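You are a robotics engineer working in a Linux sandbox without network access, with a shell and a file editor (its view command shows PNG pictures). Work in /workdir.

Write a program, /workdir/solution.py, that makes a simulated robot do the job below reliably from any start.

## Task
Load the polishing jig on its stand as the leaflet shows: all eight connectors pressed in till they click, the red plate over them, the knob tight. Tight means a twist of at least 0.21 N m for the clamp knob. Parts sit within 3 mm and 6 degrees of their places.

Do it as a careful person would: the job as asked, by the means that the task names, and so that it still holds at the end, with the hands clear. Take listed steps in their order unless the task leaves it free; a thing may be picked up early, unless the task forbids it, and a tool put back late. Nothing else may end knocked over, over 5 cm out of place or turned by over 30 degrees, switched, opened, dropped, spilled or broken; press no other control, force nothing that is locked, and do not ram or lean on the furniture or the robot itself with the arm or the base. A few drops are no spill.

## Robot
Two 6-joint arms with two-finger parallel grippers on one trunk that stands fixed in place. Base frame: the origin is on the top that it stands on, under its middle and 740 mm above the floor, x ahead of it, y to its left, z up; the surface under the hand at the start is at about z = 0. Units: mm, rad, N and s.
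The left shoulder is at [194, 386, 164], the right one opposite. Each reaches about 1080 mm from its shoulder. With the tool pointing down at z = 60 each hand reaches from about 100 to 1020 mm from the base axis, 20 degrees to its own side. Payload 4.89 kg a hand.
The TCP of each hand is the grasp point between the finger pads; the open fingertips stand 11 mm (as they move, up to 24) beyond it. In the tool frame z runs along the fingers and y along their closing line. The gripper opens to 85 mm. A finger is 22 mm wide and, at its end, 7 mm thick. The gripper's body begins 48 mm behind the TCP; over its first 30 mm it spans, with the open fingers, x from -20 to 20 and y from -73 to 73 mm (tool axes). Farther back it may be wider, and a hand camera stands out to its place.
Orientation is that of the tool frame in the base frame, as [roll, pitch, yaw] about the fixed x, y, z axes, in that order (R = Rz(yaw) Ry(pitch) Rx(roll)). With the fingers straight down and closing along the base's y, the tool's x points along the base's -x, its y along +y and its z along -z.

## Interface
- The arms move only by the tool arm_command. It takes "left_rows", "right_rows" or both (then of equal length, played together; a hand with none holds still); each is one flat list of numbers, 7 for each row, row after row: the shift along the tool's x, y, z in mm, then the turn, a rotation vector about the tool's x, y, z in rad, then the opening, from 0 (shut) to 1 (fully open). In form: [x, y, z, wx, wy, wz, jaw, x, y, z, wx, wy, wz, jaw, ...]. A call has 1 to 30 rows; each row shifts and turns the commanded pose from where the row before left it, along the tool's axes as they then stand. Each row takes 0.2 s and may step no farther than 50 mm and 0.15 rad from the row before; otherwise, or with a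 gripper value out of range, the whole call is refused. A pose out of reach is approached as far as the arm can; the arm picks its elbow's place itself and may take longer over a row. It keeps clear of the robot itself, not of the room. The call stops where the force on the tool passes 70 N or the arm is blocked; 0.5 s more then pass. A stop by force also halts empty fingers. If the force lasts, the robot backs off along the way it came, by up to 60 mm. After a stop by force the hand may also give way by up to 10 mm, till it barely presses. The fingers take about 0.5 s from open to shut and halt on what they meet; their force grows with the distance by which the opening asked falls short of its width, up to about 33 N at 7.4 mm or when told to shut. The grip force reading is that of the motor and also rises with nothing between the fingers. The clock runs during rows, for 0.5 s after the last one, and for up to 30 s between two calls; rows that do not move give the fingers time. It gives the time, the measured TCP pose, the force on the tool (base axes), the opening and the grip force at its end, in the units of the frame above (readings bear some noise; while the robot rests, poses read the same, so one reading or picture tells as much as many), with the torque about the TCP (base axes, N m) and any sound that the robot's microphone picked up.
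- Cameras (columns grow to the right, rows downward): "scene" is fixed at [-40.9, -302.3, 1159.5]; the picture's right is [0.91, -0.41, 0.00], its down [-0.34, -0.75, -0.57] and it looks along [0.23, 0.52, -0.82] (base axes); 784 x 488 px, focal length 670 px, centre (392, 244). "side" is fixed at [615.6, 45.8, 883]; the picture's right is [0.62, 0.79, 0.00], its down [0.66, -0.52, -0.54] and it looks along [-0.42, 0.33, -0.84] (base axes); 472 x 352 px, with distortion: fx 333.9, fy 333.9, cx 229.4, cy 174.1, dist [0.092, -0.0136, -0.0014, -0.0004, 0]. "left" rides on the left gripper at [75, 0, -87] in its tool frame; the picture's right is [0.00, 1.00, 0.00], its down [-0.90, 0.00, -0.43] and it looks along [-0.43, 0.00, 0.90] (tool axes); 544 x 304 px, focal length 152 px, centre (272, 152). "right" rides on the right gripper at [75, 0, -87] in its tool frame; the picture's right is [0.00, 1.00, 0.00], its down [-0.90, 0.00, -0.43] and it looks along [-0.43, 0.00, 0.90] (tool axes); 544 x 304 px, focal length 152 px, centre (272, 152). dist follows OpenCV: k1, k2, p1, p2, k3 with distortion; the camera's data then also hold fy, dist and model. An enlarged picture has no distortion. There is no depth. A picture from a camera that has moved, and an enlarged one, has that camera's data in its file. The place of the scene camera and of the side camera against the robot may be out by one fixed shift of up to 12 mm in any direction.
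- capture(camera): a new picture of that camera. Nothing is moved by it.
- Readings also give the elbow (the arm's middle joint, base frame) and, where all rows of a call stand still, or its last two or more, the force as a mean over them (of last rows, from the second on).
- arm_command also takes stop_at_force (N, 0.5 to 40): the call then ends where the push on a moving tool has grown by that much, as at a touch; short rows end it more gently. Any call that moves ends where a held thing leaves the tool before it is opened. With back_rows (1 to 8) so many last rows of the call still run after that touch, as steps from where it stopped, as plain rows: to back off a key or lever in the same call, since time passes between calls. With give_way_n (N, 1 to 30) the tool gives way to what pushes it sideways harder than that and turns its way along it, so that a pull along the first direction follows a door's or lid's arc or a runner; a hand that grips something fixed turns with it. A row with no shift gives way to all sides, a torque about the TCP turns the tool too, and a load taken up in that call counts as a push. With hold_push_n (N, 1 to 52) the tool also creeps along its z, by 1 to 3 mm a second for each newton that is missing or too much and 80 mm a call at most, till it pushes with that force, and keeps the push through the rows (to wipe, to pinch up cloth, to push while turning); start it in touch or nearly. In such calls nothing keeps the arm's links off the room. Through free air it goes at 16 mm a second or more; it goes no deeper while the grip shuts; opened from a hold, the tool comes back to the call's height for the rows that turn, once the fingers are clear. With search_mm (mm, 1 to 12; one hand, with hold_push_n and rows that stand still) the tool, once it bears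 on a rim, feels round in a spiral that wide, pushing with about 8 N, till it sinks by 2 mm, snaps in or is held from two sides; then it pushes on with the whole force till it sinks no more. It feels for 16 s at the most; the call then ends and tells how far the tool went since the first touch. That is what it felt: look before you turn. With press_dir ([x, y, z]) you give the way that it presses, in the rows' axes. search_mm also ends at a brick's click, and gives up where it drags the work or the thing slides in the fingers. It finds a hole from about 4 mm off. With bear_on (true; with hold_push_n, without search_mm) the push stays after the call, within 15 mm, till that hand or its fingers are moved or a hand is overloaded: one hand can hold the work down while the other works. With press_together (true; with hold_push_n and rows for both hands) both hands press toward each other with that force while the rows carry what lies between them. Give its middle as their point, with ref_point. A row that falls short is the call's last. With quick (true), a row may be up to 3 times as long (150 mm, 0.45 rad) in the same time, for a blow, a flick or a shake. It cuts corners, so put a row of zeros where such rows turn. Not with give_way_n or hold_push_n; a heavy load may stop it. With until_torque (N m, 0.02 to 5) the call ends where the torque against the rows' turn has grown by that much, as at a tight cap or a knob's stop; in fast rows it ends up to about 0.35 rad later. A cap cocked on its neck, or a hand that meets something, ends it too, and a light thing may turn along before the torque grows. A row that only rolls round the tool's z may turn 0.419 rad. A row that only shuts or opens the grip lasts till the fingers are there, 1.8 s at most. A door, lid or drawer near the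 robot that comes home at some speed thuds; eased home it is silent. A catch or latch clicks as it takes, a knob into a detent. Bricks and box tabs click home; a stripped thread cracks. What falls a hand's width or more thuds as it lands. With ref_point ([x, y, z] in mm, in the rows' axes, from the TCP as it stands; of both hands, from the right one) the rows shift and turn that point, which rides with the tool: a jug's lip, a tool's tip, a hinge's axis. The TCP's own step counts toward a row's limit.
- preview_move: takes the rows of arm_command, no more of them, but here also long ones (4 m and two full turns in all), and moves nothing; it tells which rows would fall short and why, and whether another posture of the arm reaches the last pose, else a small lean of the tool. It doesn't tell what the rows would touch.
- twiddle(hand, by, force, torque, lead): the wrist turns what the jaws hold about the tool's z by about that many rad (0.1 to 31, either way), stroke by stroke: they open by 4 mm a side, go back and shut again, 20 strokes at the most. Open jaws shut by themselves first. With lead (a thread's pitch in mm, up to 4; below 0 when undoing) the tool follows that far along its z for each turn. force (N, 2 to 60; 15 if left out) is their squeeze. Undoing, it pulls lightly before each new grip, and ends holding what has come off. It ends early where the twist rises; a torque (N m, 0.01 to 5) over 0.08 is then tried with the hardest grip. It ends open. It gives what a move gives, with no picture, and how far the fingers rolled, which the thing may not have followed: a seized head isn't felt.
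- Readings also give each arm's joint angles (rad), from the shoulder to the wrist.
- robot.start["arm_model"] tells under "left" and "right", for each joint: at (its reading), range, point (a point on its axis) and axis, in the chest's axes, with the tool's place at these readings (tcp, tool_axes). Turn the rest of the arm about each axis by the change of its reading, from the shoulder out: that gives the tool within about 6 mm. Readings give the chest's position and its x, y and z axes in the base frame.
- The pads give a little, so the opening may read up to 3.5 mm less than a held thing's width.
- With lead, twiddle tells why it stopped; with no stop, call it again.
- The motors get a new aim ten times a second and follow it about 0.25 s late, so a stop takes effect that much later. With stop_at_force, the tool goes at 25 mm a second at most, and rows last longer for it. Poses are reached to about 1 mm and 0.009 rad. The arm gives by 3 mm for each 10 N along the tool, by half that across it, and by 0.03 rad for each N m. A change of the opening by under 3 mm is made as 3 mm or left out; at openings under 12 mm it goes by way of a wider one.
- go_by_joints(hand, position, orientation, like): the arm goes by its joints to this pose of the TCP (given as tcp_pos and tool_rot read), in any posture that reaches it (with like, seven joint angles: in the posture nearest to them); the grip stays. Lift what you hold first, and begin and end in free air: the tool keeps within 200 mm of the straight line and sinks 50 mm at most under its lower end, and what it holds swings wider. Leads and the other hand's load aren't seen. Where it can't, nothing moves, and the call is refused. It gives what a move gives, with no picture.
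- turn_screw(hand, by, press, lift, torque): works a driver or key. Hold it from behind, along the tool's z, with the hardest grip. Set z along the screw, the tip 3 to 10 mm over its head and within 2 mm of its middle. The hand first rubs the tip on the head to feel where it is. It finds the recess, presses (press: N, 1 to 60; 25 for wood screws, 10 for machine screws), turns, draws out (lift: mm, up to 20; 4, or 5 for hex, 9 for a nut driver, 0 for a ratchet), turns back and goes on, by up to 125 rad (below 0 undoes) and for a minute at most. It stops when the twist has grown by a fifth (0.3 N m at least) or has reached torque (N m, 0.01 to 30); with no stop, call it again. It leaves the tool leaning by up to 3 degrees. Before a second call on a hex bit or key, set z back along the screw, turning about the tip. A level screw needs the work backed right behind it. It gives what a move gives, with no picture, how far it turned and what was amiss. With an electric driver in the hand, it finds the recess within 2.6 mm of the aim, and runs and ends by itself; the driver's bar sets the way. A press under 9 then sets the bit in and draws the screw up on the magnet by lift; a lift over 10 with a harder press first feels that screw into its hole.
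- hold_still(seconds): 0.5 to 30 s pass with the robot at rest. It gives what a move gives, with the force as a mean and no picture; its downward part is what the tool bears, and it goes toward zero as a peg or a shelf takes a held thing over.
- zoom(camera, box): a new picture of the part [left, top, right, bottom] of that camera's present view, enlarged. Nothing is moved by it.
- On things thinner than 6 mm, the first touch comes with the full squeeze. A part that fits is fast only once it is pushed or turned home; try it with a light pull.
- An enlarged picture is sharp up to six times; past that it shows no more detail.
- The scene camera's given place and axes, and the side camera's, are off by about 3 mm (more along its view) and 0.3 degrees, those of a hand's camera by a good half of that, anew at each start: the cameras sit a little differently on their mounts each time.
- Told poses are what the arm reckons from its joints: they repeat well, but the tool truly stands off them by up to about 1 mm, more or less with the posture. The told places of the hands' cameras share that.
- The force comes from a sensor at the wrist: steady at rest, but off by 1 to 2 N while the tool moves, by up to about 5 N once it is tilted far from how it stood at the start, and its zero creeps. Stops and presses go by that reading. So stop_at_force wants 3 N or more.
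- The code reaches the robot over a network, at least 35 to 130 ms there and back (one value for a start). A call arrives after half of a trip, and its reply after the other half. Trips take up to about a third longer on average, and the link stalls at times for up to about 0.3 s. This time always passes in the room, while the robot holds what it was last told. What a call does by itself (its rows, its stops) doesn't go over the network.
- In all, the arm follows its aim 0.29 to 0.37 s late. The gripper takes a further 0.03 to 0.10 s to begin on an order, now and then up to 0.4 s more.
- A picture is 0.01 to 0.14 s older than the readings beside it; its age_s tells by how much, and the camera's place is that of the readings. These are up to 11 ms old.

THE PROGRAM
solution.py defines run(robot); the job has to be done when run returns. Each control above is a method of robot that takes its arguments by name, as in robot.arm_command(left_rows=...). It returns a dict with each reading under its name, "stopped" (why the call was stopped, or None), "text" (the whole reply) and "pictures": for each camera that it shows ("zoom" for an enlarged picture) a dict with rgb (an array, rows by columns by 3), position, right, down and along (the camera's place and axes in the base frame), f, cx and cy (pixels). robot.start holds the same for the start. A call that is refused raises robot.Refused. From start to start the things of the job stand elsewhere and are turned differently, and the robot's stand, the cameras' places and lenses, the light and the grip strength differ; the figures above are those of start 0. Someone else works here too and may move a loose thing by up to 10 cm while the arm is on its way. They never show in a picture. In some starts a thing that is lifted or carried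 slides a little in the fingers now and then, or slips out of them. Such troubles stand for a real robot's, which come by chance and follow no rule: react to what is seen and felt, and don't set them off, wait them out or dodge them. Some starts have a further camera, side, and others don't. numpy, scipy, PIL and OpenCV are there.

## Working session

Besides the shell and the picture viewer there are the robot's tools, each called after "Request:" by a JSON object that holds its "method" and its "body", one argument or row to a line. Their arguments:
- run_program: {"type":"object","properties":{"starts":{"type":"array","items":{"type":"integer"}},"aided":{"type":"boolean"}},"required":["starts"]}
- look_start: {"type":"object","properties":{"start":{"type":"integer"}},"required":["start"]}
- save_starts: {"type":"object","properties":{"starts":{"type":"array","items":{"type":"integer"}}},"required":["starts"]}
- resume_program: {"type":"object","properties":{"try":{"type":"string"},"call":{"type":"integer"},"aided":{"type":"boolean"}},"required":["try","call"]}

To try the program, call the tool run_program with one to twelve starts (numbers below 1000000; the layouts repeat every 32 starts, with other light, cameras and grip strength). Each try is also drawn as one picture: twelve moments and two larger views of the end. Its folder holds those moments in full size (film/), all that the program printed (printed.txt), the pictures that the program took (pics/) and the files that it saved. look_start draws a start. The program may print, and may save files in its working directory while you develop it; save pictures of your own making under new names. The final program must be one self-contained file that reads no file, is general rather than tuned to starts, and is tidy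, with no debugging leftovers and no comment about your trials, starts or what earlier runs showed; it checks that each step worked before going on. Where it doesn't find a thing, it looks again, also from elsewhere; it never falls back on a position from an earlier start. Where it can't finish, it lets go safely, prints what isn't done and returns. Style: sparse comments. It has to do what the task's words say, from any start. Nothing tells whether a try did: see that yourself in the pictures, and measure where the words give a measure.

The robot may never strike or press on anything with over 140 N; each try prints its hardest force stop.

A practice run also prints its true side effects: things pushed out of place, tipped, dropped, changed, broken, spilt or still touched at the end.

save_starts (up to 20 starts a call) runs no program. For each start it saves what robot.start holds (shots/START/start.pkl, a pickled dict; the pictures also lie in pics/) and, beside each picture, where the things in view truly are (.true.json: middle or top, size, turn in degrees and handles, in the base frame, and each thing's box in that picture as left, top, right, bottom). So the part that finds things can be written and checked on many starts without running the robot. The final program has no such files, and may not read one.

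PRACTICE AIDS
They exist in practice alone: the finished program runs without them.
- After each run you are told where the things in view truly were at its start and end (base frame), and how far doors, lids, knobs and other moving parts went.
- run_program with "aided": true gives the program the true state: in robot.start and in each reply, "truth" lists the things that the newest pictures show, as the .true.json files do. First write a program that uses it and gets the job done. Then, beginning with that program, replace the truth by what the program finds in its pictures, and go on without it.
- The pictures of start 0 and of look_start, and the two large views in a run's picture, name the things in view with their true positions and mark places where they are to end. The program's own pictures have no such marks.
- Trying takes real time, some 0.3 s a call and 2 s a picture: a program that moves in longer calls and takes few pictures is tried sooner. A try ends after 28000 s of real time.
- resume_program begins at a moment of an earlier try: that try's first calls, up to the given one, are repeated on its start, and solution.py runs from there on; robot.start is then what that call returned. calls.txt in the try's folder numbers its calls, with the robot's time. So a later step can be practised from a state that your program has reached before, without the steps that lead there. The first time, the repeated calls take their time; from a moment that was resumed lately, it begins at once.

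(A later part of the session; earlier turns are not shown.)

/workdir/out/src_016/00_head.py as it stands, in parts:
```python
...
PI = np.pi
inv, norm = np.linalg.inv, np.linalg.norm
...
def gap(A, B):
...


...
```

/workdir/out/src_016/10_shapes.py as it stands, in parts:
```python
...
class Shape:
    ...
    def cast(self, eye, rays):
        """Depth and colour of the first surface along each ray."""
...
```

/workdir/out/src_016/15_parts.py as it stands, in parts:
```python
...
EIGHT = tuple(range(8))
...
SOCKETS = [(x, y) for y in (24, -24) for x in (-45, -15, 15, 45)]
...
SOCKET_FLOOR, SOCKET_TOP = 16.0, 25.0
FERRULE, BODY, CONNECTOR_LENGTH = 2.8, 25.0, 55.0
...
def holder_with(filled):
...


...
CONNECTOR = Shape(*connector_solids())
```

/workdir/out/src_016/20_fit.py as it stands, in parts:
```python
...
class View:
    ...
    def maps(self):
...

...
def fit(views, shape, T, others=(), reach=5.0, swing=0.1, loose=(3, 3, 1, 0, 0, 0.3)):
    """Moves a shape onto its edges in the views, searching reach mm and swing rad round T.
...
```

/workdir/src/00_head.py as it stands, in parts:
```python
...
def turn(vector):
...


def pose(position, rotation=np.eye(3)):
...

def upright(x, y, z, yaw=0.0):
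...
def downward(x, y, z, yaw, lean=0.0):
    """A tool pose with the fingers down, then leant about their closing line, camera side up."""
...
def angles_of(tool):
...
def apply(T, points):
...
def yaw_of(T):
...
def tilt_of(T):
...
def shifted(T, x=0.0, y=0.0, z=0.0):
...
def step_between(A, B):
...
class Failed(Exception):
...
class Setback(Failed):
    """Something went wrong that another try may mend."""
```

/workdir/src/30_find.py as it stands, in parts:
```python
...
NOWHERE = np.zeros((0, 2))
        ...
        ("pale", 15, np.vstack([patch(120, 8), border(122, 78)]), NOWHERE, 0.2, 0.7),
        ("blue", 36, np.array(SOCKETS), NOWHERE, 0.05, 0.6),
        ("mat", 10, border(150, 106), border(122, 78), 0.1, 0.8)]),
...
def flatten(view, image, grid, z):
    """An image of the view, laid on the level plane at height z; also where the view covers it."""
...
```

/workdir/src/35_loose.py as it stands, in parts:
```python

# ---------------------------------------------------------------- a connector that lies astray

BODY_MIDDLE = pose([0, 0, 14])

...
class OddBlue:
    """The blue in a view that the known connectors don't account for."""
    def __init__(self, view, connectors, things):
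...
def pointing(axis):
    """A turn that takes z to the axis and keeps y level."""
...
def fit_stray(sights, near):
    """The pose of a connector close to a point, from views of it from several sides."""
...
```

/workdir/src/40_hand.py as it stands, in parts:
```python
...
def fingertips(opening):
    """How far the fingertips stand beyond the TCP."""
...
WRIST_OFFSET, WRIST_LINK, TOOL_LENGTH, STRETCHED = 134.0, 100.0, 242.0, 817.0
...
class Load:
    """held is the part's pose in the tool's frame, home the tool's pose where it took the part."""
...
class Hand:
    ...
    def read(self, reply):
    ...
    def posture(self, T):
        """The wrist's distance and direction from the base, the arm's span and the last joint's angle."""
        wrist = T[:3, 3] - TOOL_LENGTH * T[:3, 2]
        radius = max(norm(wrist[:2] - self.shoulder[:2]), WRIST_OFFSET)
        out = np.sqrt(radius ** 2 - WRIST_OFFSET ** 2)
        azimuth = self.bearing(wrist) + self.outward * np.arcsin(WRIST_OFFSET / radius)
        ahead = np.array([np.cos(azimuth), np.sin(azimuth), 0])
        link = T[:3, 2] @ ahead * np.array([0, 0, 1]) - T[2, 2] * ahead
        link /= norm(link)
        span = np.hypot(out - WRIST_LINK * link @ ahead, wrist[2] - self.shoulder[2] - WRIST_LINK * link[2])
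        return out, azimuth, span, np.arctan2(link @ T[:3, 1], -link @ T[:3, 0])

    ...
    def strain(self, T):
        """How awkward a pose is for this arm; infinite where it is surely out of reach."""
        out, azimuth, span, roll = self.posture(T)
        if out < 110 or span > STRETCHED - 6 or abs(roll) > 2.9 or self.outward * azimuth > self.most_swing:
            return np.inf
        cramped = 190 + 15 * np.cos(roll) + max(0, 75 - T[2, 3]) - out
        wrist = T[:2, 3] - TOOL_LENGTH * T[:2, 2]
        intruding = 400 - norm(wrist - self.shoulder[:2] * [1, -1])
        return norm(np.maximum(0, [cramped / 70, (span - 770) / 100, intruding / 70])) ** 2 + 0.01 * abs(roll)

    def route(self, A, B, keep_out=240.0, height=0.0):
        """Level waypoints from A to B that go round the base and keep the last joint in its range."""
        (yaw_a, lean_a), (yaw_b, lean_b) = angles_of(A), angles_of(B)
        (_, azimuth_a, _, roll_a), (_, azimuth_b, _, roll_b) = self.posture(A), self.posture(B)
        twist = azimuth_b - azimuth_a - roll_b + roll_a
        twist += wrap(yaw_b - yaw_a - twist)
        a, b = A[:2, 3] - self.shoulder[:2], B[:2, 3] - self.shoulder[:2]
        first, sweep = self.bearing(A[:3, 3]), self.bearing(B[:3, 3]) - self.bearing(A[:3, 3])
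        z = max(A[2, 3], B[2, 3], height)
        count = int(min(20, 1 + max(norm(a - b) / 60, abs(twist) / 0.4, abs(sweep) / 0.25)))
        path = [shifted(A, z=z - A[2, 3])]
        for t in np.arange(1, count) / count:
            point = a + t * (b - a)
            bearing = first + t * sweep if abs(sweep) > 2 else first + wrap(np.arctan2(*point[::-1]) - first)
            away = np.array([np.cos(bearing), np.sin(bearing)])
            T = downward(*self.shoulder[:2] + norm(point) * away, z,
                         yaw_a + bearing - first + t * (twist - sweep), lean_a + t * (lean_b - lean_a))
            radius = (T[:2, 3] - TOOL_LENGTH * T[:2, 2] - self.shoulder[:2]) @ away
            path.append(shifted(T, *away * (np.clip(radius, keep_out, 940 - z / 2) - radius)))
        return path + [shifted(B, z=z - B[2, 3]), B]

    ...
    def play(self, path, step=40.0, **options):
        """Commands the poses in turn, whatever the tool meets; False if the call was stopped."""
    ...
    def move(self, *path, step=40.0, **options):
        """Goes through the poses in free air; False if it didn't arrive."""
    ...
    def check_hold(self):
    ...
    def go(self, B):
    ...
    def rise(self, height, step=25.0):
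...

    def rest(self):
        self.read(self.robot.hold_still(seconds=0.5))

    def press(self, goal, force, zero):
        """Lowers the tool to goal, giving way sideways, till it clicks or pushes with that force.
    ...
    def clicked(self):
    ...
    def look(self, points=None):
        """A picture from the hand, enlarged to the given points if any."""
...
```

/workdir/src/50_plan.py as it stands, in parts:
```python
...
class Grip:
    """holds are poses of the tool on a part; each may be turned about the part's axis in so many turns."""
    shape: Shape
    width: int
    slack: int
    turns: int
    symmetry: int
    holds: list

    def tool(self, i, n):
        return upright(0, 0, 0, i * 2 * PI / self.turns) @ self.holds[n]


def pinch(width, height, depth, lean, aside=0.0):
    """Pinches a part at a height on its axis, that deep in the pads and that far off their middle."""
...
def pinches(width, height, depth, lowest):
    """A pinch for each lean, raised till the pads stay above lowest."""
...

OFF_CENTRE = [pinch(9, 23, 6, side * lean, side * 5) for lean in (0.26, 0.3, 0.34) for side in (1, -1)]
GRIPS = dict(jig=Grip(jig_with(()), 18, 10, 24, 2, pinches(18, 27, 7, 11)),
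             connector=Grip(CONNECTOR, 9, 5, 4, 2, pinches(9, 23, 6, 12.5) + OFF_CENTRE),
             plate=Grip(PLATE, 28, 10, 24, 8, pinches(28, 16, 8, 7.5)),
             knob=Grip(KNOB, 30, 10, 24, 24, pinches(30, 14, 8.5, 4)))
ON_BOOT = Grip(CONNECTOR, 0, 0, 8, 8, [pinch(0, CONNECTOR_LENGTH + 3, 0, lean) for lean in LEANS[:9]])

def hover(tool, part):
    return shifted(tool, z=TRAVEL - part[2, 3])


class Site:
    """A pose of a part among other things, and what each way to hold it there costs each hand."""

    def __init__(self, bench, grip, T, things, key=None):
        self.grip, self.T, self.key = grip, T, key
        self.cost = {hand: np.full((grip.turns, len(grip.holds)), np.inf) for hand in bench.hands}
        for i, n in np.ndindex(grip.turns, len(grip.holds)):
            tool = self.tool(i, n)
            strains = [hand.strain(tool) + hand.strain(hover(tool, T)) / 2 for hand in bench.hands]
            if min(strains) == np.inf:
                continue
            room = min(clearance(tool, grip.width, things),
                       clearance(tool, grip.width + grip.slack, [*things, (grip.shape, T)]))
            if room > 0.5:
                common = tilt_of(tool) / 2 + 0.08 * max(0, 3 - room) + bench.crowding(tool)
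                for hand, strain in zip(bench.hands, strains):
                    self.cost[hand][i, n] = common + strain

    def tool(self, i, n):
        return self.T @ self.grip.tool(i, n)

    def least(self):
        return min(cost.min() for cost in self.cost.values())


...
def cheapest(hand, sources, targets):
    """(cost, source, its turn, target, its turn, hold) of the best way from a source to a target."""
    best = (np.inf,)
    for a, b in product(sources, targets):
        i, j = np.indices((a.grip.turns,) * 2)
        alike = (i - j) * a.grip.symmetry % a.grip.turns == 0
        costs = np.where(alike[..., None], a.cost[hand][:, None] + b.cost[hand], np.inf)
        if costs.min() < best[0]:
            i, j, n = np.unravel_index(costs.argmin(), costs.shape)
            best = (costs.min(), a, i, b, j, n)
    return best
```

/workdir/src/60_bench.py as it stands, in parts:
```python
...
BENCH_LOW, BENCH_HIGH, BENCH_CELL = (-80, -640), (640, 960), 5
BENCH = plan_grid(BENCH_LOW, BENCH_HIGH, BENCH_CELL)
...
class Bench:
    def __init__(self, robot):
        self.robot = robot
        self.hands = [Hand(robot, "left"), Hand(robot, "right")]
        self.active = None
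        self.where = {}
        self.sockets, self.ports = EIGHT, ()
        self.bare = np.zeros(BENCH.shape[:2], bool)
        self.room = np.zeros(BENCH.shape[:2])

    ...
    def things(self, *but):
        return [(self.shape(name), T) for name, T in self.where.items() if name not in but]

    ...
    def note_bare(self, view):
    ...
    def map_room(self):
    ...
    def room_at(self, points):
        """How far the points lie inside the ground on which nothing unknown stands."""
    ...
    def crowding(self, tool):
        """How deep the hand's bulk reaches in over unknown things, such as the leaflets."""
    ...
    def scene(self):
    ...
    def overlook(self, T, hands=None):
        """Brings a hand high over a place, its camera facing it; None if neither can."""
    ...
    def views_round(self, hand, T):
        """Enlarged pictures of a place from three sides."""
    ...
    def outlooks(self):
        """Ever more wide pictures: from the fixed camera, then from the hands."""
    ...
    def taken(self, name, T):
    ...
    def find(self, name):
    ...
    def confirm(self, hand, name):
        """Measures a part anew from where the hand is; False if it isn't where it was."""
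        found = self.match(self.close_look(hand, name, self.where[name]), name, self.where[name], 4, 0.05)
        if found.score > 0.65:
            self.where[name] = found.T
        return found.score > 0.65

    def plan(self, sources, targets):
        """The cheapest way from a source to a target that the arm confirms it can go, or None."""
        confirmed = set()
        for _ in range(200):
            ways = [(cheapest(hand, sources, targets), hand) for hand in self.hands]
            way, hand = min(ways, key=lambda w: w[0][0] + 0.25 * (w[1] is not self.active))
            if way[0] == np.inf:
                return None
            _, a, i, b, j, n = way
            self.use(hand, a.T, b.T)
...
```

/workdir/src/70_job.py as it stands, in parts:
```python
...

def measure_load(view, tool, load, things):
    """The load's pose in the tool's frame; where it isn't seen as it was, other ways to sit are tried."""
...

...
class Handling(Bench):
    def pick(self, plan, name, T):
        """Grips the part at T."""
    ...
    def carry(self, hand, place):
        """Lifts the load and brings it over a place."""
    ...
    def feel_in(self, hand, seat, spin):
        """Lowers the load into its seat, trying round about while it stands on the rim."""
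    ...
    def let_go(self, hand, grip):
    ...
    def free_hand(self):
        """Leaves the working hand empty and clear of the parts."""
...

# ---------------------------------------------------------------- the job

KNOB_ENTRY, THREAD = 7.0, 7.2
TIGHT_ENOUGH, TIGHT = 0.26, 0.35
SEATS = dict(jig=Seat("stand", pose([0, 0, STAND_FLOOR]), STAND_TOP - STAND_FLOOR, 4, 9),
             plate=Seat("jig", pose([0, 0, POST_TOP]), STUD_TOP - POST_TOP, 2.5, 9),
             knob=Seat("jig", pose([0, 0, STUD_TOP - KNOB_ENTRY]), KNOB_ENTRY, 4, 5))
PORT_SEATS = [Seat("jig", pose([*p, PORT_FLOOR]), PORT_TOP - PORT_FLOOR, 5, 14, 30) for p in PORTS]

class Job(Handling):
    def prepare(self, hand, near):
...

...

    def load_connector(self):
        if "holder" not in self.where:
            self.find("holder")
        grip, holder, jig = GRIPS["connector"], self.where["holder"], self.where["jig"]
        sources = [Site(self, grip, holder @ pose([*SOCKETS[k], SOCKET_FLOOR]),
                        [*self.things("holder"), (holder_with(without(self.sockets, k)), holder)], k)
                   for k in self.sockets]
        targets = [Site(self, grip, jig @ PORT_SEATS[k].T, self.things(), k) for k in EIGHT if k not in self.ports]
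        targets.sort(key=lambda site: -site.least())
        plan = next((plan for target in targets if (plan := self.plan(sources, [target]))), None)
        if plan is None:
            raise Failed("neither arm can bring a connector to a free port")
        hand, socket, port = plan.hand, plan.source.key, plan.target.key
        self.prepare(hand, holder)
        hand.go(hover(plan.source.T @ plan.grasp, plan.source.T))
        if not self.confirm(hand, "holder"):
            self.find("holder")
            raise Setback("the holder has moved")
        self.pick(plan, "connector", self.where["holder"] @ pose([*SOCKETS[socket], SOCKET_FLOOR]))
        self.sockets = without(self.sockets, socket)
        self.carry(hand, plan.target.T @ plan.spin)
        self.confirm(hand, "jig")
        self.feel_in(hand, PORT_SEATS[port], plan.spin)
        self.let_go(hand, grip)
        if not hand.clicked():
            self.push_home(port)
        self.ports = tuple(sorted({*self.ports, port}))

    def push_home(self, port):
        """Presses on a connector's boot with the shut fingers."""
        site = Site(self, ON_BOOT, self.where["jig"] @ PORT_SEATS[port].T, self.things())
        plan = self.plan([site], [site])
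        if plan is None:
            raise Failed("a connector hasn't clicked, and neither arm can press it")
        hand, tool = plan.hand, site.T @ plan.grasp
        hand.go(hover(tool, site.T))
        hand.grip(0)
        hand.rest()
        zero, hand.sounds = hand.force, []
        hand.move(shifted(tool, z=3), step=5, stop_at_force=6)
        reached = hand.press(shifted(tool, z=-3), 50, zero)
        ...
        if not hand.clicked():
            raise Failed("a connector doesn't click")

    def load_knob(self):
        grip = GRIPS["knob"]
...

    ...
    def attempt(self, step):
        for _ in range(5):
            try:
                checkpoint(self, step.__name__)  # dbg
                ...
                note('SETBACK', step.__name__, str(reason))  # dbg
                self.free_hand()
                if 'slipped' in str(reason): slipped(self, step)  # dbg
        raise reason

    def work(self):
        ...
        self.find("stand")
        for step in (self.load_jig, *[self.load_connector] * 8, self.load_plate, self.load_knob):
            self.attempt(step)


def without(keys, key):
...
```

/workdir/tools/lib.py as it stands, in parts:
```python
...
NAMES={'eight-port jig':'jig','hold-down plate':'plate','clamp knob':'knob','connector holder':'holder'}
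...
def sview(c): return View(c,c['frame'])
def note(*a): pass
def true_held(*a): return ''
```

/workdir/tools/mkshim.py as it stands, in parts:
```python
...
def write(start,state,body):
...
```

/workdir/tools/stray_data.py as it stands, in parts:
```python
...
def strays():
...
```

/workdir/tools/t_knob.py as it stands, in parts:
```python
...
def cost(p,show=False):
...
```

View /workdir/out/strayfit.png

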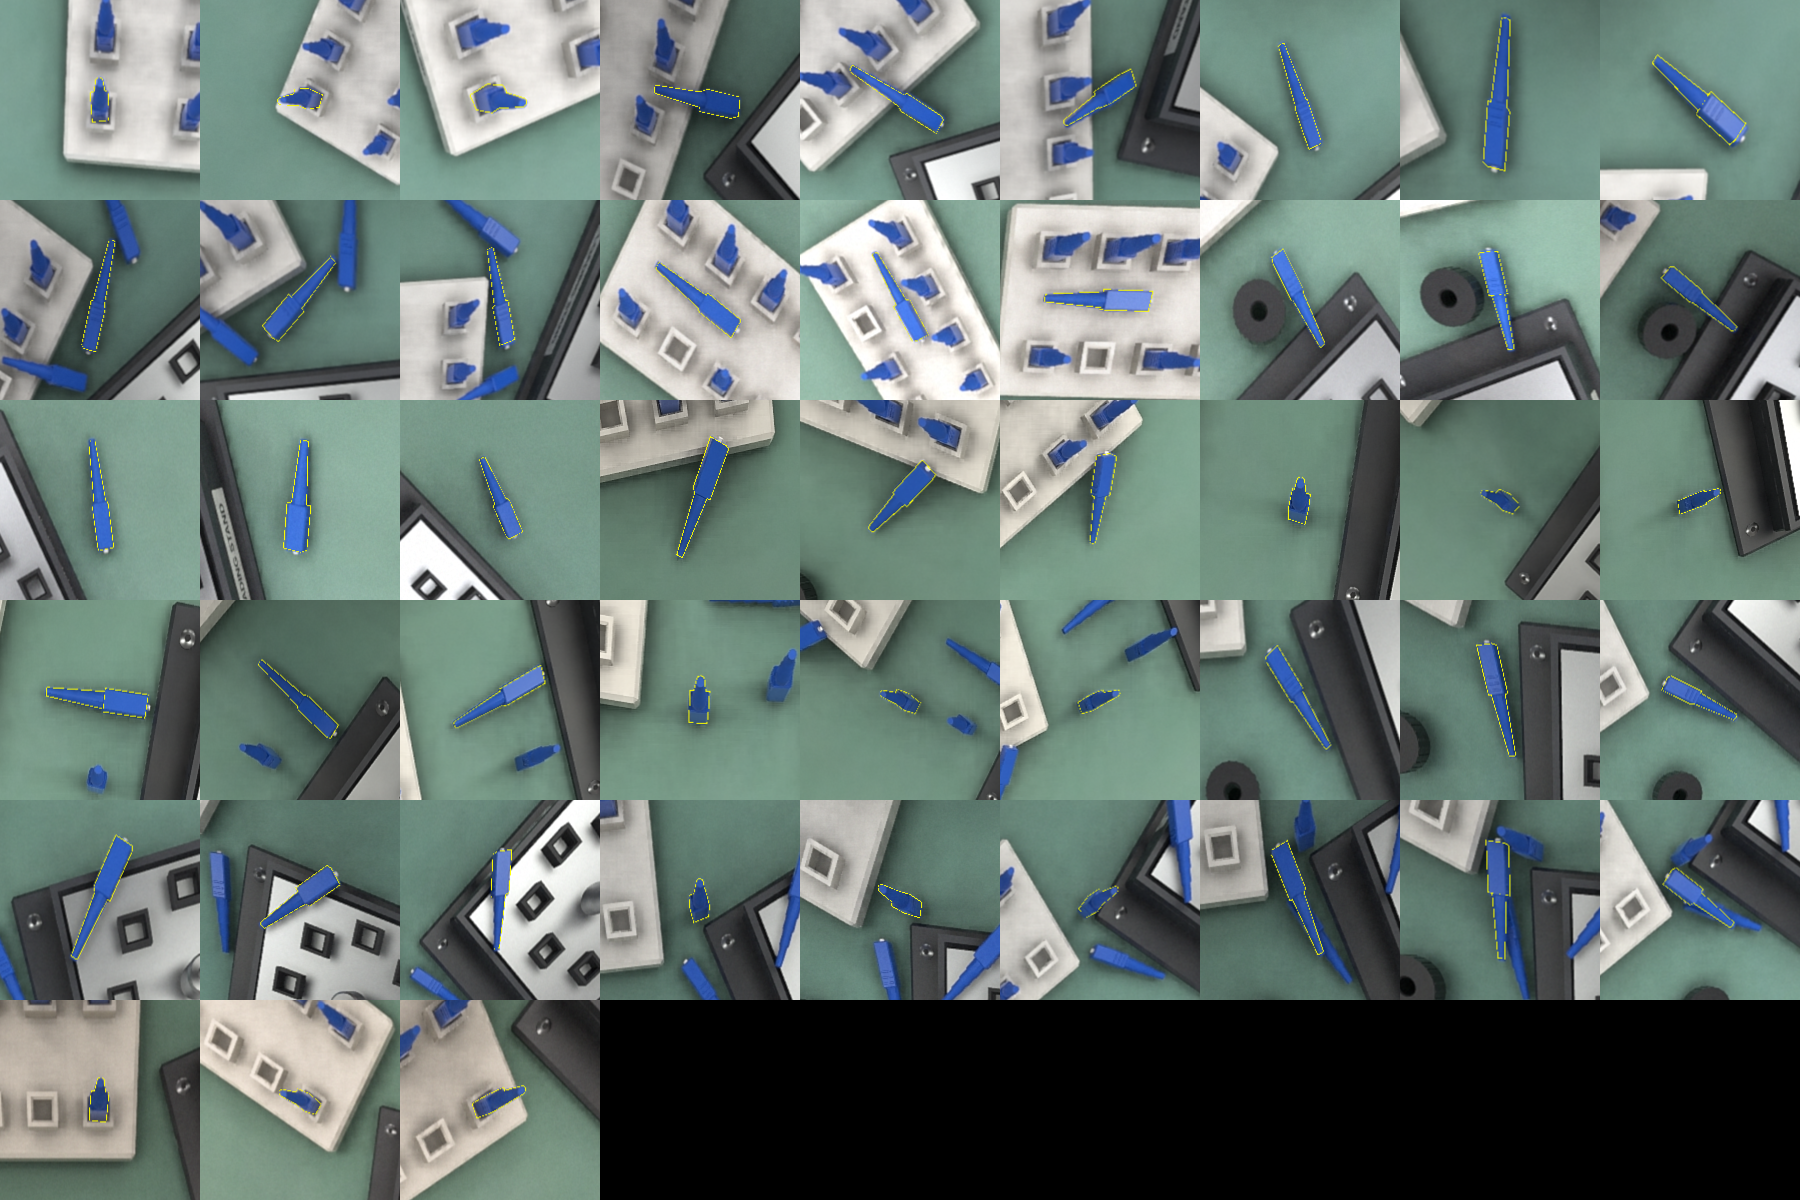

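```bash
cd /workdir && cp -r src out/src_017 && python3 - <<'EOF'
def sub(p,a,b,n=1):
    s=open(p).read(); assert s.count(a)>=1,(p,a); open(p,'w').write(s.replace(a,b) if n==0 else s.replace(a,b,n))

# hand
p='src/40_hand.py'
sub(p,'''        """The wrist's distance and direction from the base, the arm's span and the last joint's angle."""''',
'''        """The wrist's distance and direction from the base, the arm's span, the last joint's angle
        and the height of the wrist's lower joint."""''')
sub(p,'''        span = np.hypot(out - WRIST_LINK * link @ ahead, wrist[2] - self.shoulder[2] - WRIST_LINK * link[2])
        return out, azimuth, span, np.arctan2(link @ T[:3, 1], -link @ T[:3, 0])''',
'''        joint = wrist[2] - WRIST_LINK * link[2]
        span = np.hypot(out - WRIST_LINK * link @ ahead, joint - self.shoulder[2])
        return out, azimuth, span, np.arctan2(link @ T[:3, 1], -link @ T[:3, 0]), min(joint, wrist[2])''')
sub(p,'''        out, azimuth, span, roll = self.posture(T)
        if out < 110 or span > STRETCHED - 6 or abs(roll) > 2.9 or self.outward * azimuth > self.most_swing:
            return np.inf''','''        out, azimuth, span, roll, height = self.posture(T)
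        if (out < 110 or span > STRETCHED - 6 or abs(roll) > 2.9 or height < 105
                or self.outward * azimuth > self.most_swing):
            return np.inf''')
sub(p,"(_, azimuth_a, _, roll_a), (_, azimuth_b, _, roll_b)","(_, azimuth_a, _, roll_a, _), (_, azimuth_b, _, roll_b, _)")
sub(p,'''            T = downward(*self.shoulder[:2] + norm(point) * away, z,
                         yaw_a + bearing - first + t * (twist - sweep), lean_a + t * (lean_b - lean_a))''',
'''            T = downward(*self.shoulder[:2] + norm(point) * away, z, yaw_a + bearing - first + t * (twist - sweep),
                         np.clip(lean_a + t * (lean_b - lean_a), -0.65, 0.65))''')
sub(p,'''    def rest(self):''','''    def lower(self, goal):
        """Lowers the tool gently as far as goal, or till it just touches."""
        if not (self.play([shifted(goal, z=10)], step=5, stop_at_force=5) and self.play([goal], step=1, stop_at_force=4)):
            self.play([shifted(goal, z=self.tcp[2, 3] + 0.7 - goal[2, 3])])
        self.check_hold()

    def rest(self):''')

# plan
p='src/50_plan.py'
sub(p,'''OFF_CENTRE =''','''def flank(height, lean):
    """Pinches a lying connector from above, the pads just clear of what it lies on."""
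    return shifted(pinch(9, height, 0, lean), x=np.sign(lean) * (3.2 - 11 * abs(np.cos(lean))))


OFF_CENTRE =''')
sub(p,'''

def hover(''','''RAISING = Grip(CONNECTOR, 9, 5, 2, 2, [flank(12.5, lean) for lean in (0.85, 1, 1.1, 1.2, 1.3)] + pinches(9, 20, 6, 3))
MOVING = Grip(CONNECTOR, 9, 5, 2, 2, [flank(height, side * (PI / 2 + lean)) for height in (13, 24, 0, 36, 46)
                                      for side in (1, -1) for lean in (0, 0.25, -0.25, 0.5, -0.5)])


def hover(''')
sub(p,'''            if room > 0.5:
                common = tilt_of(tool) / 2 + 0.08 * max(0, 3 - room) + bench.crowding(tool)''','''            crowding = bench.crowding(tool)
            if room > 0.5 and (crowding < 0.05 or tilt_of(tool) < 0.7):
                common = tilt_of(tool) / 2 + 0.08 * max(0, 3 - room) + crowding''')

# bench
p='src/60_bench.py'
sub(p,"self.sockets, self.ports = EIGHT, ()","self.sockets, self.ports, self.strays = EIGHT, (), []")
sub(p,'''        return [(self.shape(name), T) for name, T in self.where.items() if name not in but]''',
'''        parts = [(self.shape(name), T) for name, T in self.where.items() if name not in but]
        return parts + [(CONNECTOR, T) for T in self.strays]''')
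sub(p,'''        if found.score > 0.65:
            self.where[name] = found.T
        return found.score > 0.65''','''        there = found.score > (0.45 if name == "holder" else 0.65)
        if there:
            self.where[name] = found.T
        return there''')
sub('src/30_find.py','("blue", 36, np.array(SOCKETS), NOWHERE, 0.05, 0.6)','("blue", 36, np.array(SOCKETS), NOWHERE, -0.3, 0.6)')

# split the job file
s=open('src/70_job.py').read()
i=s.index('\n\n# ---------------------------------------------------------------- the job')
head,job=s[:i],s[i:]
a=job.index('KNOB_ENTRY, THREAD'); b=job.index('class Job(')
consts=job[a:b]; job=job[:a]+'TIGHT_ENOUGH, TIGHT = 0.26, 0.35\n\n\n'+job[b:]
consts=consts.replace('TIGHT_ENOUGH, TIGHT = 0.26, 0.35\n','')
head=head.replace('def measure_load(',consts+'def measure_load(')
open('src/62_handling.py','w').write(head); open('src/70_job.py','w').write(job)
EOF
cat >> src/35_loose.py <<'EOF'


def settled(T, things):
    """A connector's pose with its faces level or upright, lowered or raised onto what lies under it."""
    if tilt_of(T) < STANDING and T[2, 2] > 0:
        T = upright(*apply(T, [0, 0, 14]) - [0, 0, 14], yaw_of(T))
    else:
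        T = pose(T[:3, 3], pointing(T[:3, 2]))
    along = np.arange(0, CONNECTOR_LENGTH + 1, 2.5)
    points = apply(T, along[:, None] * [0, 0, 1])
    points[:, 2] -= np.where(along <= BODY, 4.2, 2.8) * np.sin(tilt_of(T))
    gaps, eye = points[:, 2], points.mean(0) + [0, 0, 5000]
    for shape, P in things:
        depth = shape.cast(apply(inv(P), eye), (points - eye) @ P[:3, :3])[0]
        gaps = np.minimum(gaps, (depth - 1) * 5000)
    return shifted(T, z=-gaps.min()) if abs(gaps.min()) < 4 else T
EOF
sed -i 's/^BODY_MIDDLE = pose(\[0, 0, 14\])/BODY_MIDDLE = pose([0, 0, 14])\nSTANDING = 0.12/' src/35_loose.py
cat > src/65_stray.py <<'EOF'


# ---------------------------------------------------------------- recovering a dropped connector

SPARE = 2.5


def standing(T):
    return T[2, 2] > np.cos(STANDING)


class Recovery(Handling):
    def socket(self, k):
        return self.where["holder"] @ pose([*SOCKETS[k], SOCKET_FLOOR])

    def port(self, k):
        return self.where["jig"] @ PORT_SEATS[k].T

    def missing(self):
        return 8 - len(self.sockets) - len(self.ports) - len(self.strays)

    def odd_blue(self, view):
        return OddBlue(view, [*map(self.socket, self.sockets), *map(self.port, self.ports), *self.strays], self.things())

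    def searching_looks(self):
        for name in ("jig", "holder"):
            if hand := self.overlook(self.where[name]):
                yield hand.look(self.where[name][:3, 3] + list(product((-150, 150), (-150, 150), (0,))))
        yield from self.outlooks()

    def find_strays(self):
        for name in ("holder", "plate", "knob"):
            self.find(name)
        middle = (self.where["jig"][:3, 3] + self.where["holder"][:3, 3]) / 2
        for view in self.searching_looks():
            blobs = self.odd_blue(view).blobs()
            blobs = blobs[self.room_at(blobs) > -15]
            note('  blobs', getattr(view, 'n', ''), *blobs)  # dbg
            for near in sorted(blobs, key=lambda point: norm(point - middle))[:3]:
                self.locate_stray(near)
                if not self.missing():
                    return

    def locate_stray(self, near):
        hand = self.overlook(pose(near))
        sights = [self.odd_blue(view) for view in self.views_round(hand, pose(near))] if hand else []
        if len(sights) < 2:
            return
        found = fit_stray(sights, near)
        T = settled(found.T, self.things())
        note('STRAY', found, 'settled', T, 'true', true_held(np.eye(4), 'connector', T))  # dbg
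        if found.score < 0.6:
            return
        for k in EIGHT if tilt_of(found.T) < 0.25 else ():
            if k not in self.sockets and gap(T, self.socket(k)) < 3.5 and T[2, 3] < SOCKET_FLOOR + 5:
                self.sockets = tuple(sorted({*self.sockets, k}))
                return
            if k not in self.ports and gap(T, self.port(k)) < 3.5 and T[2, 3] < self.port(k)[2, 3] + 4:
                self.push_home(k)
                return
        self.strays.append(T)

    def free_spots(self):
        """Places on the open mat near the jig, as it looks now."""
        jig = self.where["jig"]
        hand = self.overlook(jig)
        mat = np.zeros_like(self.bare)
        for view in [self.scene(), *([self.note_bare(hand.look())] if hand else [])]:
            layer, covered = flatten(view, view.maps["mat"], BENCH, 0)
            mat |= covered & (layer > 0.6)
        room = BENCH_CELL * distance_transform_edt(mat)
        merit = np.minimum(room, 100) - norm(BENCH - jig[:2, 3], axis=2) / 12
        for hand in self.hands:
            room[norm(BENCH - hand.shoulder[:2], axis=2) < 200] = 0
        spots = []
        while len(spots) < 6 and (room > 40).any():
            spots.append(BENCH[room > 40][merit[room > 40].argmax()])
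            room[norm(BENCH - spots[-1], axis=2) < 80] = 0
        return spots

    def right_stray(self, T):
        """Stands a fallen connector up on the open mat, or else lays it there; False if it can't be taken."""
        others = [(shape, P) for shape, P in self.things() if P is not T]
        spots = self.free_spots()
        lying = pose([0, 0, 4.2], turn([0, PI / 2, 0])) @ pose([0, 0, -25])
        for grip, rest in ((RAISING, np.eye(4)), (MOVING, lying)):
            source = Site(self, grip, shifted(T, z=SPARE), others)
            if source.least() == np.inf:
                continue
            targets = [Site(self, grip, upright(*spot, SPARE, yaw) @ rest, others, like=source)
                       for spot in spots for yaw in np.arange(0, 2 * PI if grip is MOVING else PI, PI / 4)]
            if plan := self.plan([source], targets):
                break
        else:
            return False
        hand, place = plan.hand, plan.target.T @ plan.spin
        hand.grip(grip.width + grip.slack + 2)
        hand.go(hover(source.T @ plan.grasp, source.T))
        T = self.confirm_stray(hand, T)
        hand.move(hover(T @ plan.grasp, T))
        hand.lower(shifted(T @ plan.grasp, z=-2))
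        hand.grip(0)
        hand.rest()
        note('  gripped stray', hand.opening, step_between(T @ plan.grasp, hand.tcp))  # dbg
        if not 2.5 < hand.opening < 12.5:
            self.let_go(hand, grip)
            raise Setback("the fingers missed the dropped connector")
        hand.aim, hand.load = hand.tcp, Load("connector", grip, inv(plan.grasp), hand.tcp)
        self.carry(hand, place)
        hand.lower(shifted(place @ inv(plan.grasp) @ plan.grasp @ plan.grasp, z=-SPARE - 4))
        note('  set down', step_between(place @ plan.grasp, hand.tcp))  # dbg
        self.let_go(hand, grip)
        self.locate_stray(place[:3, 3])
        return True

    def confirm_stray(self, hand, T):
        """Measures a stray anew from where the hand is, and counts it as taken."""
        self.strays = [P for P in self.strays if P is not T]
        corners = apply(T, CONNECTOR.corners)
        view = hand.look(np.vstack([corners + 12, corners - 12]))
        found = fit([view], CONNECTOR, T, self.things(), 4, 0.05, (3, 3, 0, 0, 0, 0.05))
        note('  stray again', view.n, found, 'true', true_held(np.eye(4), 'connector', found.T))  # dbg
        return found.T if found.score > 0.5 and found.count > 30 else T

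    def push_home(self, port):
        """Presses on a connector's boot with the shut fingers."""
        site = Site(self, ON_BOOT, self.port(port), self.things())
        plan = self.plan([site], [site])
        if plan is None:
            raise Failed("a connector hasn't clicked, and neither arm can press it")
        hand, tool = plan.hand, site.T @ plan.grasp
        hand.go(hover(tool, site.T))
        hand.grip(0)
        hand.rest()
        zero, hand.sounds = hand.force, []
        hand.move(shifted(tool, z=6), step=5, stop_at_force=6)
        reached = hand.press(shifted(tool, z=-3), 50, zero)
        push = hand.force[2] - zero[2]
        note('  pushed', step_between(tool, reached)[:3], hand.sounds)  # dbg
        hand.rise(150)
        if not hand.clicked() and abs(reached[2, 3] - tool[2, 3] + 3) > 2:
            raise Setback("a connector doesn't click")
        self.ports = tuple(sorted({*self.ports, port}))
EOF
python3 - <<'EOF'
def sub(p,a,b,n=1):
    s=open(p).read(); assert s.count(a)>=1,(p,a); open(p,'w').write(s.replace(a,b) if n==0 else s.replace(a,b,n))
p='/workdir/src/65_stray.py'
sub(p,"place @ inv(plan.grasp) @ plan.grasp @ plan.grasp","place @ plan.grasp")
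sub(p,"        push = hand.force[2] - zero[2]\n","")
p='/workdir/src/50_plan.py'
sub(p,"def __init__(self, bench, grip, T, things, key=None):","def __init__(self, bench, grip, T, things, key=None, like=None):")
sub(p,'''            tool = self.tool(i, n)
            strains''','''            if like and like.least(n) == np.inf:
                continue
            tool = self.tool(i, n)
            strains''')
sub(p,'''    def least(self):
        return min(cost.min() for cost in self.cost.values())''','''    def least(self, hold=slice(None)):
        return min(cost[:, hold].min() for cost in self.cost.values())''')
sub(p,'''each way to hold it there costs each hand."""''','''each way to hold it there costs each hand.

    With like, only the holds that work at that other site are weighed.
    """''')
p='/workdir/src/70_job.py'
s=open(p).read()
a=s.index('    def load_connector(self):'); b=s.index('    def load_knob(self):')
s=s[:a]+'''    def load_connector(self):
        if "holder" not in self.where:
            self.find("holder")
        if self.missing():
            self.find_strays()
        if len(self.ports) == 8 or any(self.right_stray(T) for T in self.strays if not standing(T)):
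            return
        plan = self.plan_connector()
        hand, port, grip = plan.hand, plan.target.key, GRIPS["connector"]
        self.prepare(hand, plan.source.T)
        hand.go(hover(plan.source.T @ plan.grasp, plan.source.T))
        if plan.source.key is None:
            T = self.confirm_stray(hand, plan.source.T)
            self.pick(plan, "connector", T)
            if (hand.opening > 8.45) != (abs(plan.grasp[0, 1]) > 0.7):
                self.let_go(hand, grip)
                self.strays.append(hand.aim @ inv(hand.aim) @ T @ upright(0, 0, 0, PI / 2))
                return
        elif self.confirm(hand, "holder"):
            self.sockets = without(self.sockets, plan.source.key)
            self.pick(plan, "connector", self.socket(plan.source.key))
        else:
            self.find("holder")
            raise Setback("the holder has moved")
        self.carry(hand, plan.target.T @ plan.spin)
        self.confirm(hand, "jig")
        self.feel_in(hand, PORT_SEATS[port], plan.spin)
        self.let_go(hand, grip)
        if hand.clicked():
            self.ports = tuple(sorted({*self.ports, port}))
        else:
            self.push_home(port)

    def plan_connector(self):
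        """The most awkward free port comes first, and so does a connector that stands astray."""
        grip, holder = GRIPS["connector"], self.where["holder"]
        astray = [Site(self, grip, T, [(shape, P) for shape, P in self.things() if P is not T])
                  for T in self.strays if standing(T)]
        in_holder = [Site(self, grip, self.socket(k),
                          [*self.things("holder"), (holder_with(without(self.sockets, k)), holder)], k)
                     for k in self.sockets]
        targets = [Site(self, grip, self.port(k), [*self.things()], k) for k in EIGHT if k not in self.ports]
        targets.sort(key=lambda site: -site.least())
        for sources, target in product((astray, in_holder), targets):
            if plan := self.plan(sources, [target]):
                return plan
        raise Failed("no connector can be brought to a free port")

'''+s[b:]
s=s.replace("hand.aim @ inv(hand.aim) @ T @","T @").replace("[*self.things()], k)","self.things(), k)").replace("class Job(Handling)","class Job(Recovery)")
s=s.replace('''        for _ in range(5):
            try:''','''        for _ in range(8):
            try:''').replace('''                self.free_hand()
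                if 'slipped' ''','''                self.free_hand()
                self.strays = []
                if 'slipped' ''')
s=s.replace('''        for step in (self.load_jig, *[self.load_connector] * 8, self.load_plate, self.load_knob):
            self.attempt(step)
''','''        self.attempt(self.load_jig)
        for _ in range(30):
            if len(self.ports) < 8:
                self.attempt(self.load_connector)
        if len(self.ports) < 8:
            raise Failed("a dropped connector can't be stood up")
        self.attempt(self.load_plate)
        self.attempt(self.load_knob)
''')
open(p,'w').write(s)
EOF
cat tools/t_plan.py | head -60
```

```text
import sys; sys.path.insert(0,'/workdir/tools')
from lib import *
st=pickle.load(open('/workdir/out/stands.pkl','rb'))
class R: pass
Hand.can_work=lambda h,t,p:h.posture(t)[0]>176+.4*max(0,71-t[2,3]) and h.posture(t)[2]>135; Hand.keep_off=lambda *a:None
for s in map(int,sys.argv[1:]) if sys.argv[1:] else range(32):
    r=R(); r.start=pickle.load(open(f'/workdir/shots/{s}/start.pkl','rb')); T=truth(s); t=time.time()
    j=Job(r); j.room[:]=200
    j.where['stand']=upright(*((250,470) if norm(np.array(st[s][:2])-[250,470])<25 else st[s][:2]),0,3*PI/4 if s in(4,14,17) else PI/2)
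    for k,v in T.items(): j.where[k]=upright(*v[:2],0,np.radians(v[2]))
    out=[]
    def show(p): 
        if p is None: return 'NONE'
        c=cheapest(p.hand,[p.source],[p.target]); return f"{p.hand.name[0]}{'' if p.target.key is None else p.target.key}:{angles_of(p.source.grip.holds[c[-1]])[1]:+.2f}{'*' if c[-1]>12 else ''}/{c[0]:.2f}"
    def carry(name,seat,base):
        g=GRIPS[name]; B=j.where[base]@seat
        p=j.plan([Site(j,g,j.where[name],j.things(name))],[Site(j,g,B,j.things(name))]); j.where[name]=B; out.append(name[0].upper()+show(p))
    carry('jig',pose([0,0,22]),'stand')
    j.ports=EIGHT if os.environ.get('NC') else ()
    for _ in range(8-len(j.ports)):
        grip,holder,jig=GRIPS['connector'],j.where['holder'],j.where['jig']
        sources=[Site(j,grip,holder@pose([*SOCKETS[k],SOCKET_FLOOR]),[*j.things('holder'),(holder_with(without(j.sockets,k)),holder)],k) for k in j.sockets]
        targets=[Site(j,grip,jig@pose([*PORTS[k],PORT_FLOOR]),j.things(),k) for k in EIGHT if k not in j.ports]
        targets.sort(key=lambda x:-x.least())
        p=next((p for x in targets if (p:=j.plan(sources,[x]))),None); out.append(show(p))
        if p is None: break
        j.sockets=without(j.sockets,p.source.key); j.ports=tuple(sorted({*j.ports,p.target.key}))
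    carry('plate',pose([0,0,33]),'jig'); carry('knob',pose([0,0,63.5]),'jig')
    print(s,*out,round(time.time()-t),flush=True)
```

```bash
cd /workdir/tools && cat > t_right.py <<'EOF'
from stray_data import *
class R: pass
Hand.can_work=lambda h,t,p:h.posture(t)[0]>176+.4*max(0,71-t[2,3]) and h.posture(t)[2]>135; Hand.keep_off=lambda *a:None
RES=pickle.load(open('/workdir/out/strayfit.pkl','rb')); S=strays()
def job_for(k):
    r=S[k]; sts=[]
    with open(f"/workdir/runs/{r['run']}/states.pkl",'rb') as f:
        while True:
            try: sts.append(pickle.load(f))
            except EOFError: break
    start,st=sts[-1]; rb=R(); rb.start=start
    j=Job(rb); j.bare=st['job']['bare']; j.where=dict(r['where']); j.sockets=r['sockets']; j.ports=r['ports']
    for t in r['all']:
        if NAMES.get(t['name']) in('plate','knob'): j.where[NAMES[t['name']]]=upright(*t['centre'][:2],0)
    j.map_room(); j.overlook=lambda *a:None; W=sview(r['W']); j.scene=lambda:W
    return j
class Stop(Exception): pass
def run_case(j,T):
    j.strays=[T]; t0=time.time()
    if standing(T):
        try: p=j.plan_connector(); return f'standing {p.source.key} {time.time()-t0:.1f}s'
        except Failed: return 'standing NONE'
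    got=[]
    plan=Job.plan
    def spy(a,b):
        p=plan(j,a,b)
        if p: got.append(p); raise Stop
    j.plan=spy
    try: j.right_stray(T)
    except Stop: pass
    del j.plan
    if not got: return 'NONE'
    p=got[0]; c=cheapest(p.hand,[p.source],[p.target]); a=p.source.T@p.grasp; b=p.target.T@p.spin@p.grasp
    return f"{'RAISE' if p.source.grip is RAISING else 'MOVE'} {p.hand.name} hold {c[-1]} cost {c[0]:.2f} leans {angles_of(a)[1]:.2f} {angles_of(b)[1]:.2f} at {b[:3,3]} post {np.array(p.hand.posture(b))} {time.time()-t0:.1f}s"
if __name__=='__main__':
  for e in RES:
    j=job_for(e['k']); T=settled(e['T'],j.things())
    print(e['k'],'z err %.1f'%(apply(T,[0,0,27.5])[2]-S[e['k']]['truth']['centre'][2]),run_case(j,T),flush=True)
EOF
OMP_NUM_THREADS=1 python3 t_right.py
```

```text
0 z err 0.8 standing None 3.1s
1 z err -1.1 MOVE left hold 12 cost 0.61 leans 0.30 -0.25 at [431.41 571.41  30.01] post [319.74   0.72 235.34  -0.07 239.8 ] 0.7s
2 z err -0.8 RAISE right hold 3 cost 34.10 leans -0.38 1.20 at [276.73 101.73  23.9 ] post [766.59   0.89 731.3    0.04 111.59] 0.4s
3 z err -0.9 NONE
4 z err 0.2 NONE
5 z err -0.5 MOVE right hold 45 cost 0.22 leans -0.11 -0.00 at [ 154.85 -145.15   28.05] post [258.14   0.76 190.35  -0.03 270.05] 0.6s
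6 z err 0.1 RAISE right hold 3 cost 0.94 leans -0.40 1.20 at [208.67  85.    23.9 ] post [614.17   0.72 569.45   0.31 111.59] 0.4s
7 z err 0.1 RAISE right hold 1 cost 1.05 leans -0.92 1.00 at [461.55 193.45  28.26] post [707.22   0.52 615.35   1.11 159.02] 0.3s
8 z err -0.5 standing None 1.7s
9 z err 0.2 MOVE left hold 3 cost 1.07 leans 0.48 0.50 at [165.   873.77  30.32] post [563.69   1.62 492.48   0.04 242.69] 3.6s
10 z err -0.5 standing None 1.3s
11 z err -0.8 MOVE right hold 6 cost 15.39 leans -0.24 -0.25 at [447.22 162.22  30.01] post [626.38   0.79 534.88   0.01 239.74] 0.7s
12 z err 0.2 MOVE left hold 22 cost 0.30 leans -0.26 -0.25 at [438.93 260.    30.01] post [330.87  -0.08 245.93  -0.08 239.82] 1.5s
13 z err -0.5 standing None 2.0s
14 z err -0.9 RAISE right hold 0 cost 1.26 leans -0.73 0.85 at [315.91 170.91  31.2 ] post [804.58   0.91 745.25   0.09 190.92] 0.2s
16 z err 0.3 standing None 1.7s
```

```bash
cd /workdir && python3 - <<'EOF'
def sub(p,a,b,n=1):
    s=open(p).read(); assert s.count(a)>=1,(p,a); open(p,'w').write(s.replace(a,b) if n==0 else s.replace(a,b,n))
p='src/50_plan.py'
sub(p,"    holds: list\n","    holds: list\n    cost: float = 0.0\n")
sub(p,'''OFF_CENTRE =''','''def endwise(lean, aside):
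    """Pinches a lying connector by its two ends."""
    tool = downward(0, 0, 11 * abs(np.sin(lean)) - 3.2, PI / 2, lean) @ pose([aside, 0, -fingertips(CONNECTOR_LENGTH)])
    return inv(LYING) @ shifted(tool, z=-aside * np.sin(lean))


LYING = pose([-CONNECTOR_LENGTH / 2, 0, 0], turn([0, PI / 2, 0]))
OFF_CENTRE =''')
sub(p,"for lean in (0, 0.25, -0.25, 0.5, -0.5)])\n","""for lean in (0, 0.25, -0.25, 0.5, -0.5)], 0.6)
ENDWISE = Grip(CONNECTOR, 55, 8, 2, 2, [side @ endwise(lean, aside) @ flip for side in [np.eye(4)]
                                        for flip in [np.eye(4)] for lean, aside in ()], 0.9)
""")
s=open(p).read()
a=s.index('ENDWISE = Grip('); b=s.index('\n\n\ndef hover')
s=s[:a]+'''ENDWISE = Grip(CONNECTOR, 55, 8, 2, 2, [endwise(yaw, lean, aside) for yaw in (PI / 2, -PI / 2) for lean, aside in (
    (0, 0), (0, 7), (0, -7), (0.25, 7), (-0.25, -7), (0.5, 7), (-0.5, -7))], 0.9)'''+s[b:]
s=s.replace("def endwise(lean, aside):","def endwise(yaw, lean, aside):").replace("- 3.2, PI / 2, lean)","- 3.2, yaw, lean)")
s=s.replace("common = tilt_of(tool) / 2 +","common = grip.cost + tilt_of(tool) / 2 +")
s=s.replace('''    for a, b in product(sources, targets):
''','''    for a, b in product(sources, targets):
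        if a.grip is not b.grip:
            continue
''')
open(p,'w').write(s)
p='src/60_bench.py'
sub(p,"def plan(self, sources, targets):","def plan(self, sources, targets, dearest=100.0):")
sub(p,"if way[0] == np.inf:","if way[0] > dearest:")
p='src/65_stray.py'
s=open(p).read()
a=s.index('        lying = pose('); b=s.index('        hand.grip(grip.width + grip.slack + 2)')
s=s[:a]+'''        sources = [Site(self, grip, shifted(T, z=SPARE), others) for grip in (RAISING, MOVING, ENDWISE)]
        rests = [np.eye(4), *[shifted(LYING, z=4.2)] * 2]
        targets = [Site(self, source.grip, upright(*spot, SPARE, k * PI / 4) @ rest, others, like=source)
                   for source, rest in zip(sources, rests) for spot in spots for k in range(8)]
        plan = self.plan(sources, targets, 7)
        if plan is None:
            return False
        hand, grip, place = plan.hand, plan.source.grip, plan.target.T @ plan.spin
'''+s[b:]
s=s.replace("hand.go(hover(source.T @ plan.grasp, source.T))","hand.go(hover(T @ plan.grasp, T))")
s=s.replace("        hand.lower(shifted(T @ plan.grasp, z=-2))\n","        hand.lower(shifted(T @ plan.grasp, z=-3))\n        hand.play([shifted(hand.aim, z=fingertips(grip.width) - fingertips(hand.jaw))])\n")
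s=s.replace("if not 2.5 < hand.opening < 12.5:","if not -6.5 < hand.opening - grip.width < 3.5:")
open(p,'w').write(s)
p='tools/t_right.py'
sub(p,"def spy(a,b):\n        p=plan(j,a,b)","def spy(*a):\n        p=plan(j,*a)")
sub(p,"{'RAISE' if p.source.grip is RAISING else 'MOVE'}","{'RAISE' if p.source.grip is RAISING else 'MOVE' if p.source.grip is MOVING else 'ENDS'}")
EOF
cd tools; OMP_NUM_THREADS=1 python3 t_right.py
```

```text
0 z err 0.8 standing None 3.4s
1 z err -1.1 MOVE left hold 12 cost 1.81 leans 0.30 -0.25 at [433.18 573.18  30.01] post [322.16   0.72 237.64  -0.07 239.8 ] 0.9s
2 z err -0.8 MOVE left hold 23 cost 1.70 leans 0.49 0.50 at [407.77 547.77  30.32] post [459.13   0.74 392.3   -0.04 242.69] 5.9s
3 z err -0.9 ENDS left hold 5 cost 3.06 leans 0.50 0.50 at [322.4  507.4   26.23] post [359.71   0.81 298.23   0.02 238.61] 1.6s
4 z err 0.2 NONE
5 z err -0.5 MOVE right hold 45 cost 1.42 leans -0.11 -0.00 at [ 153.08 -146.92   28.05] post [255.61   0.76 188.25  -0.03 270.05] 0.8s
6 z err 0.1 RAISE right hold 3 cost 0.94 leans -0.40 1.20 at [208.67  85.    23.9 ] post [614.17   0.72 569.45   0.31 111.59] 8.1s
7 z err 0.1 RAISE right hold 1 cost 1.05 leans -0.92 1.00 at [461.55 193.45  28.26] post [707.22   0.52 615.35   1.11 159.02] 4.5s
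8 z err -0.5 standing None 1.9s
9 z err 0.2 MOVE left hold 3 cost 2.27 leans 0.48 0.50 at [165.   876.27  30.32] post [566.22   1.62 494.93   0.04 242.69] 4.1s
10 z err -0.5 standing None 1.3s
11 z err -0.8 NONE
12 z err 0.2 MOVE left hold 22 cost 1.50 leans -0.26 -0.25 at [441.43 260.    30.01] post [333.28  -0.08 248.23  -0.08 239.82] 2.7s
13 z err -0.5 standing None 2.0s
14 z err -0.9 RAISE right hold 0 cost 1.26 leans -0.73 0.85 at [315.91 170.91  31.2 ] post [804.58   0.91 745.25   0.09 190.92] 3.2s
16 z err 0.3 standing None 1.7s
```

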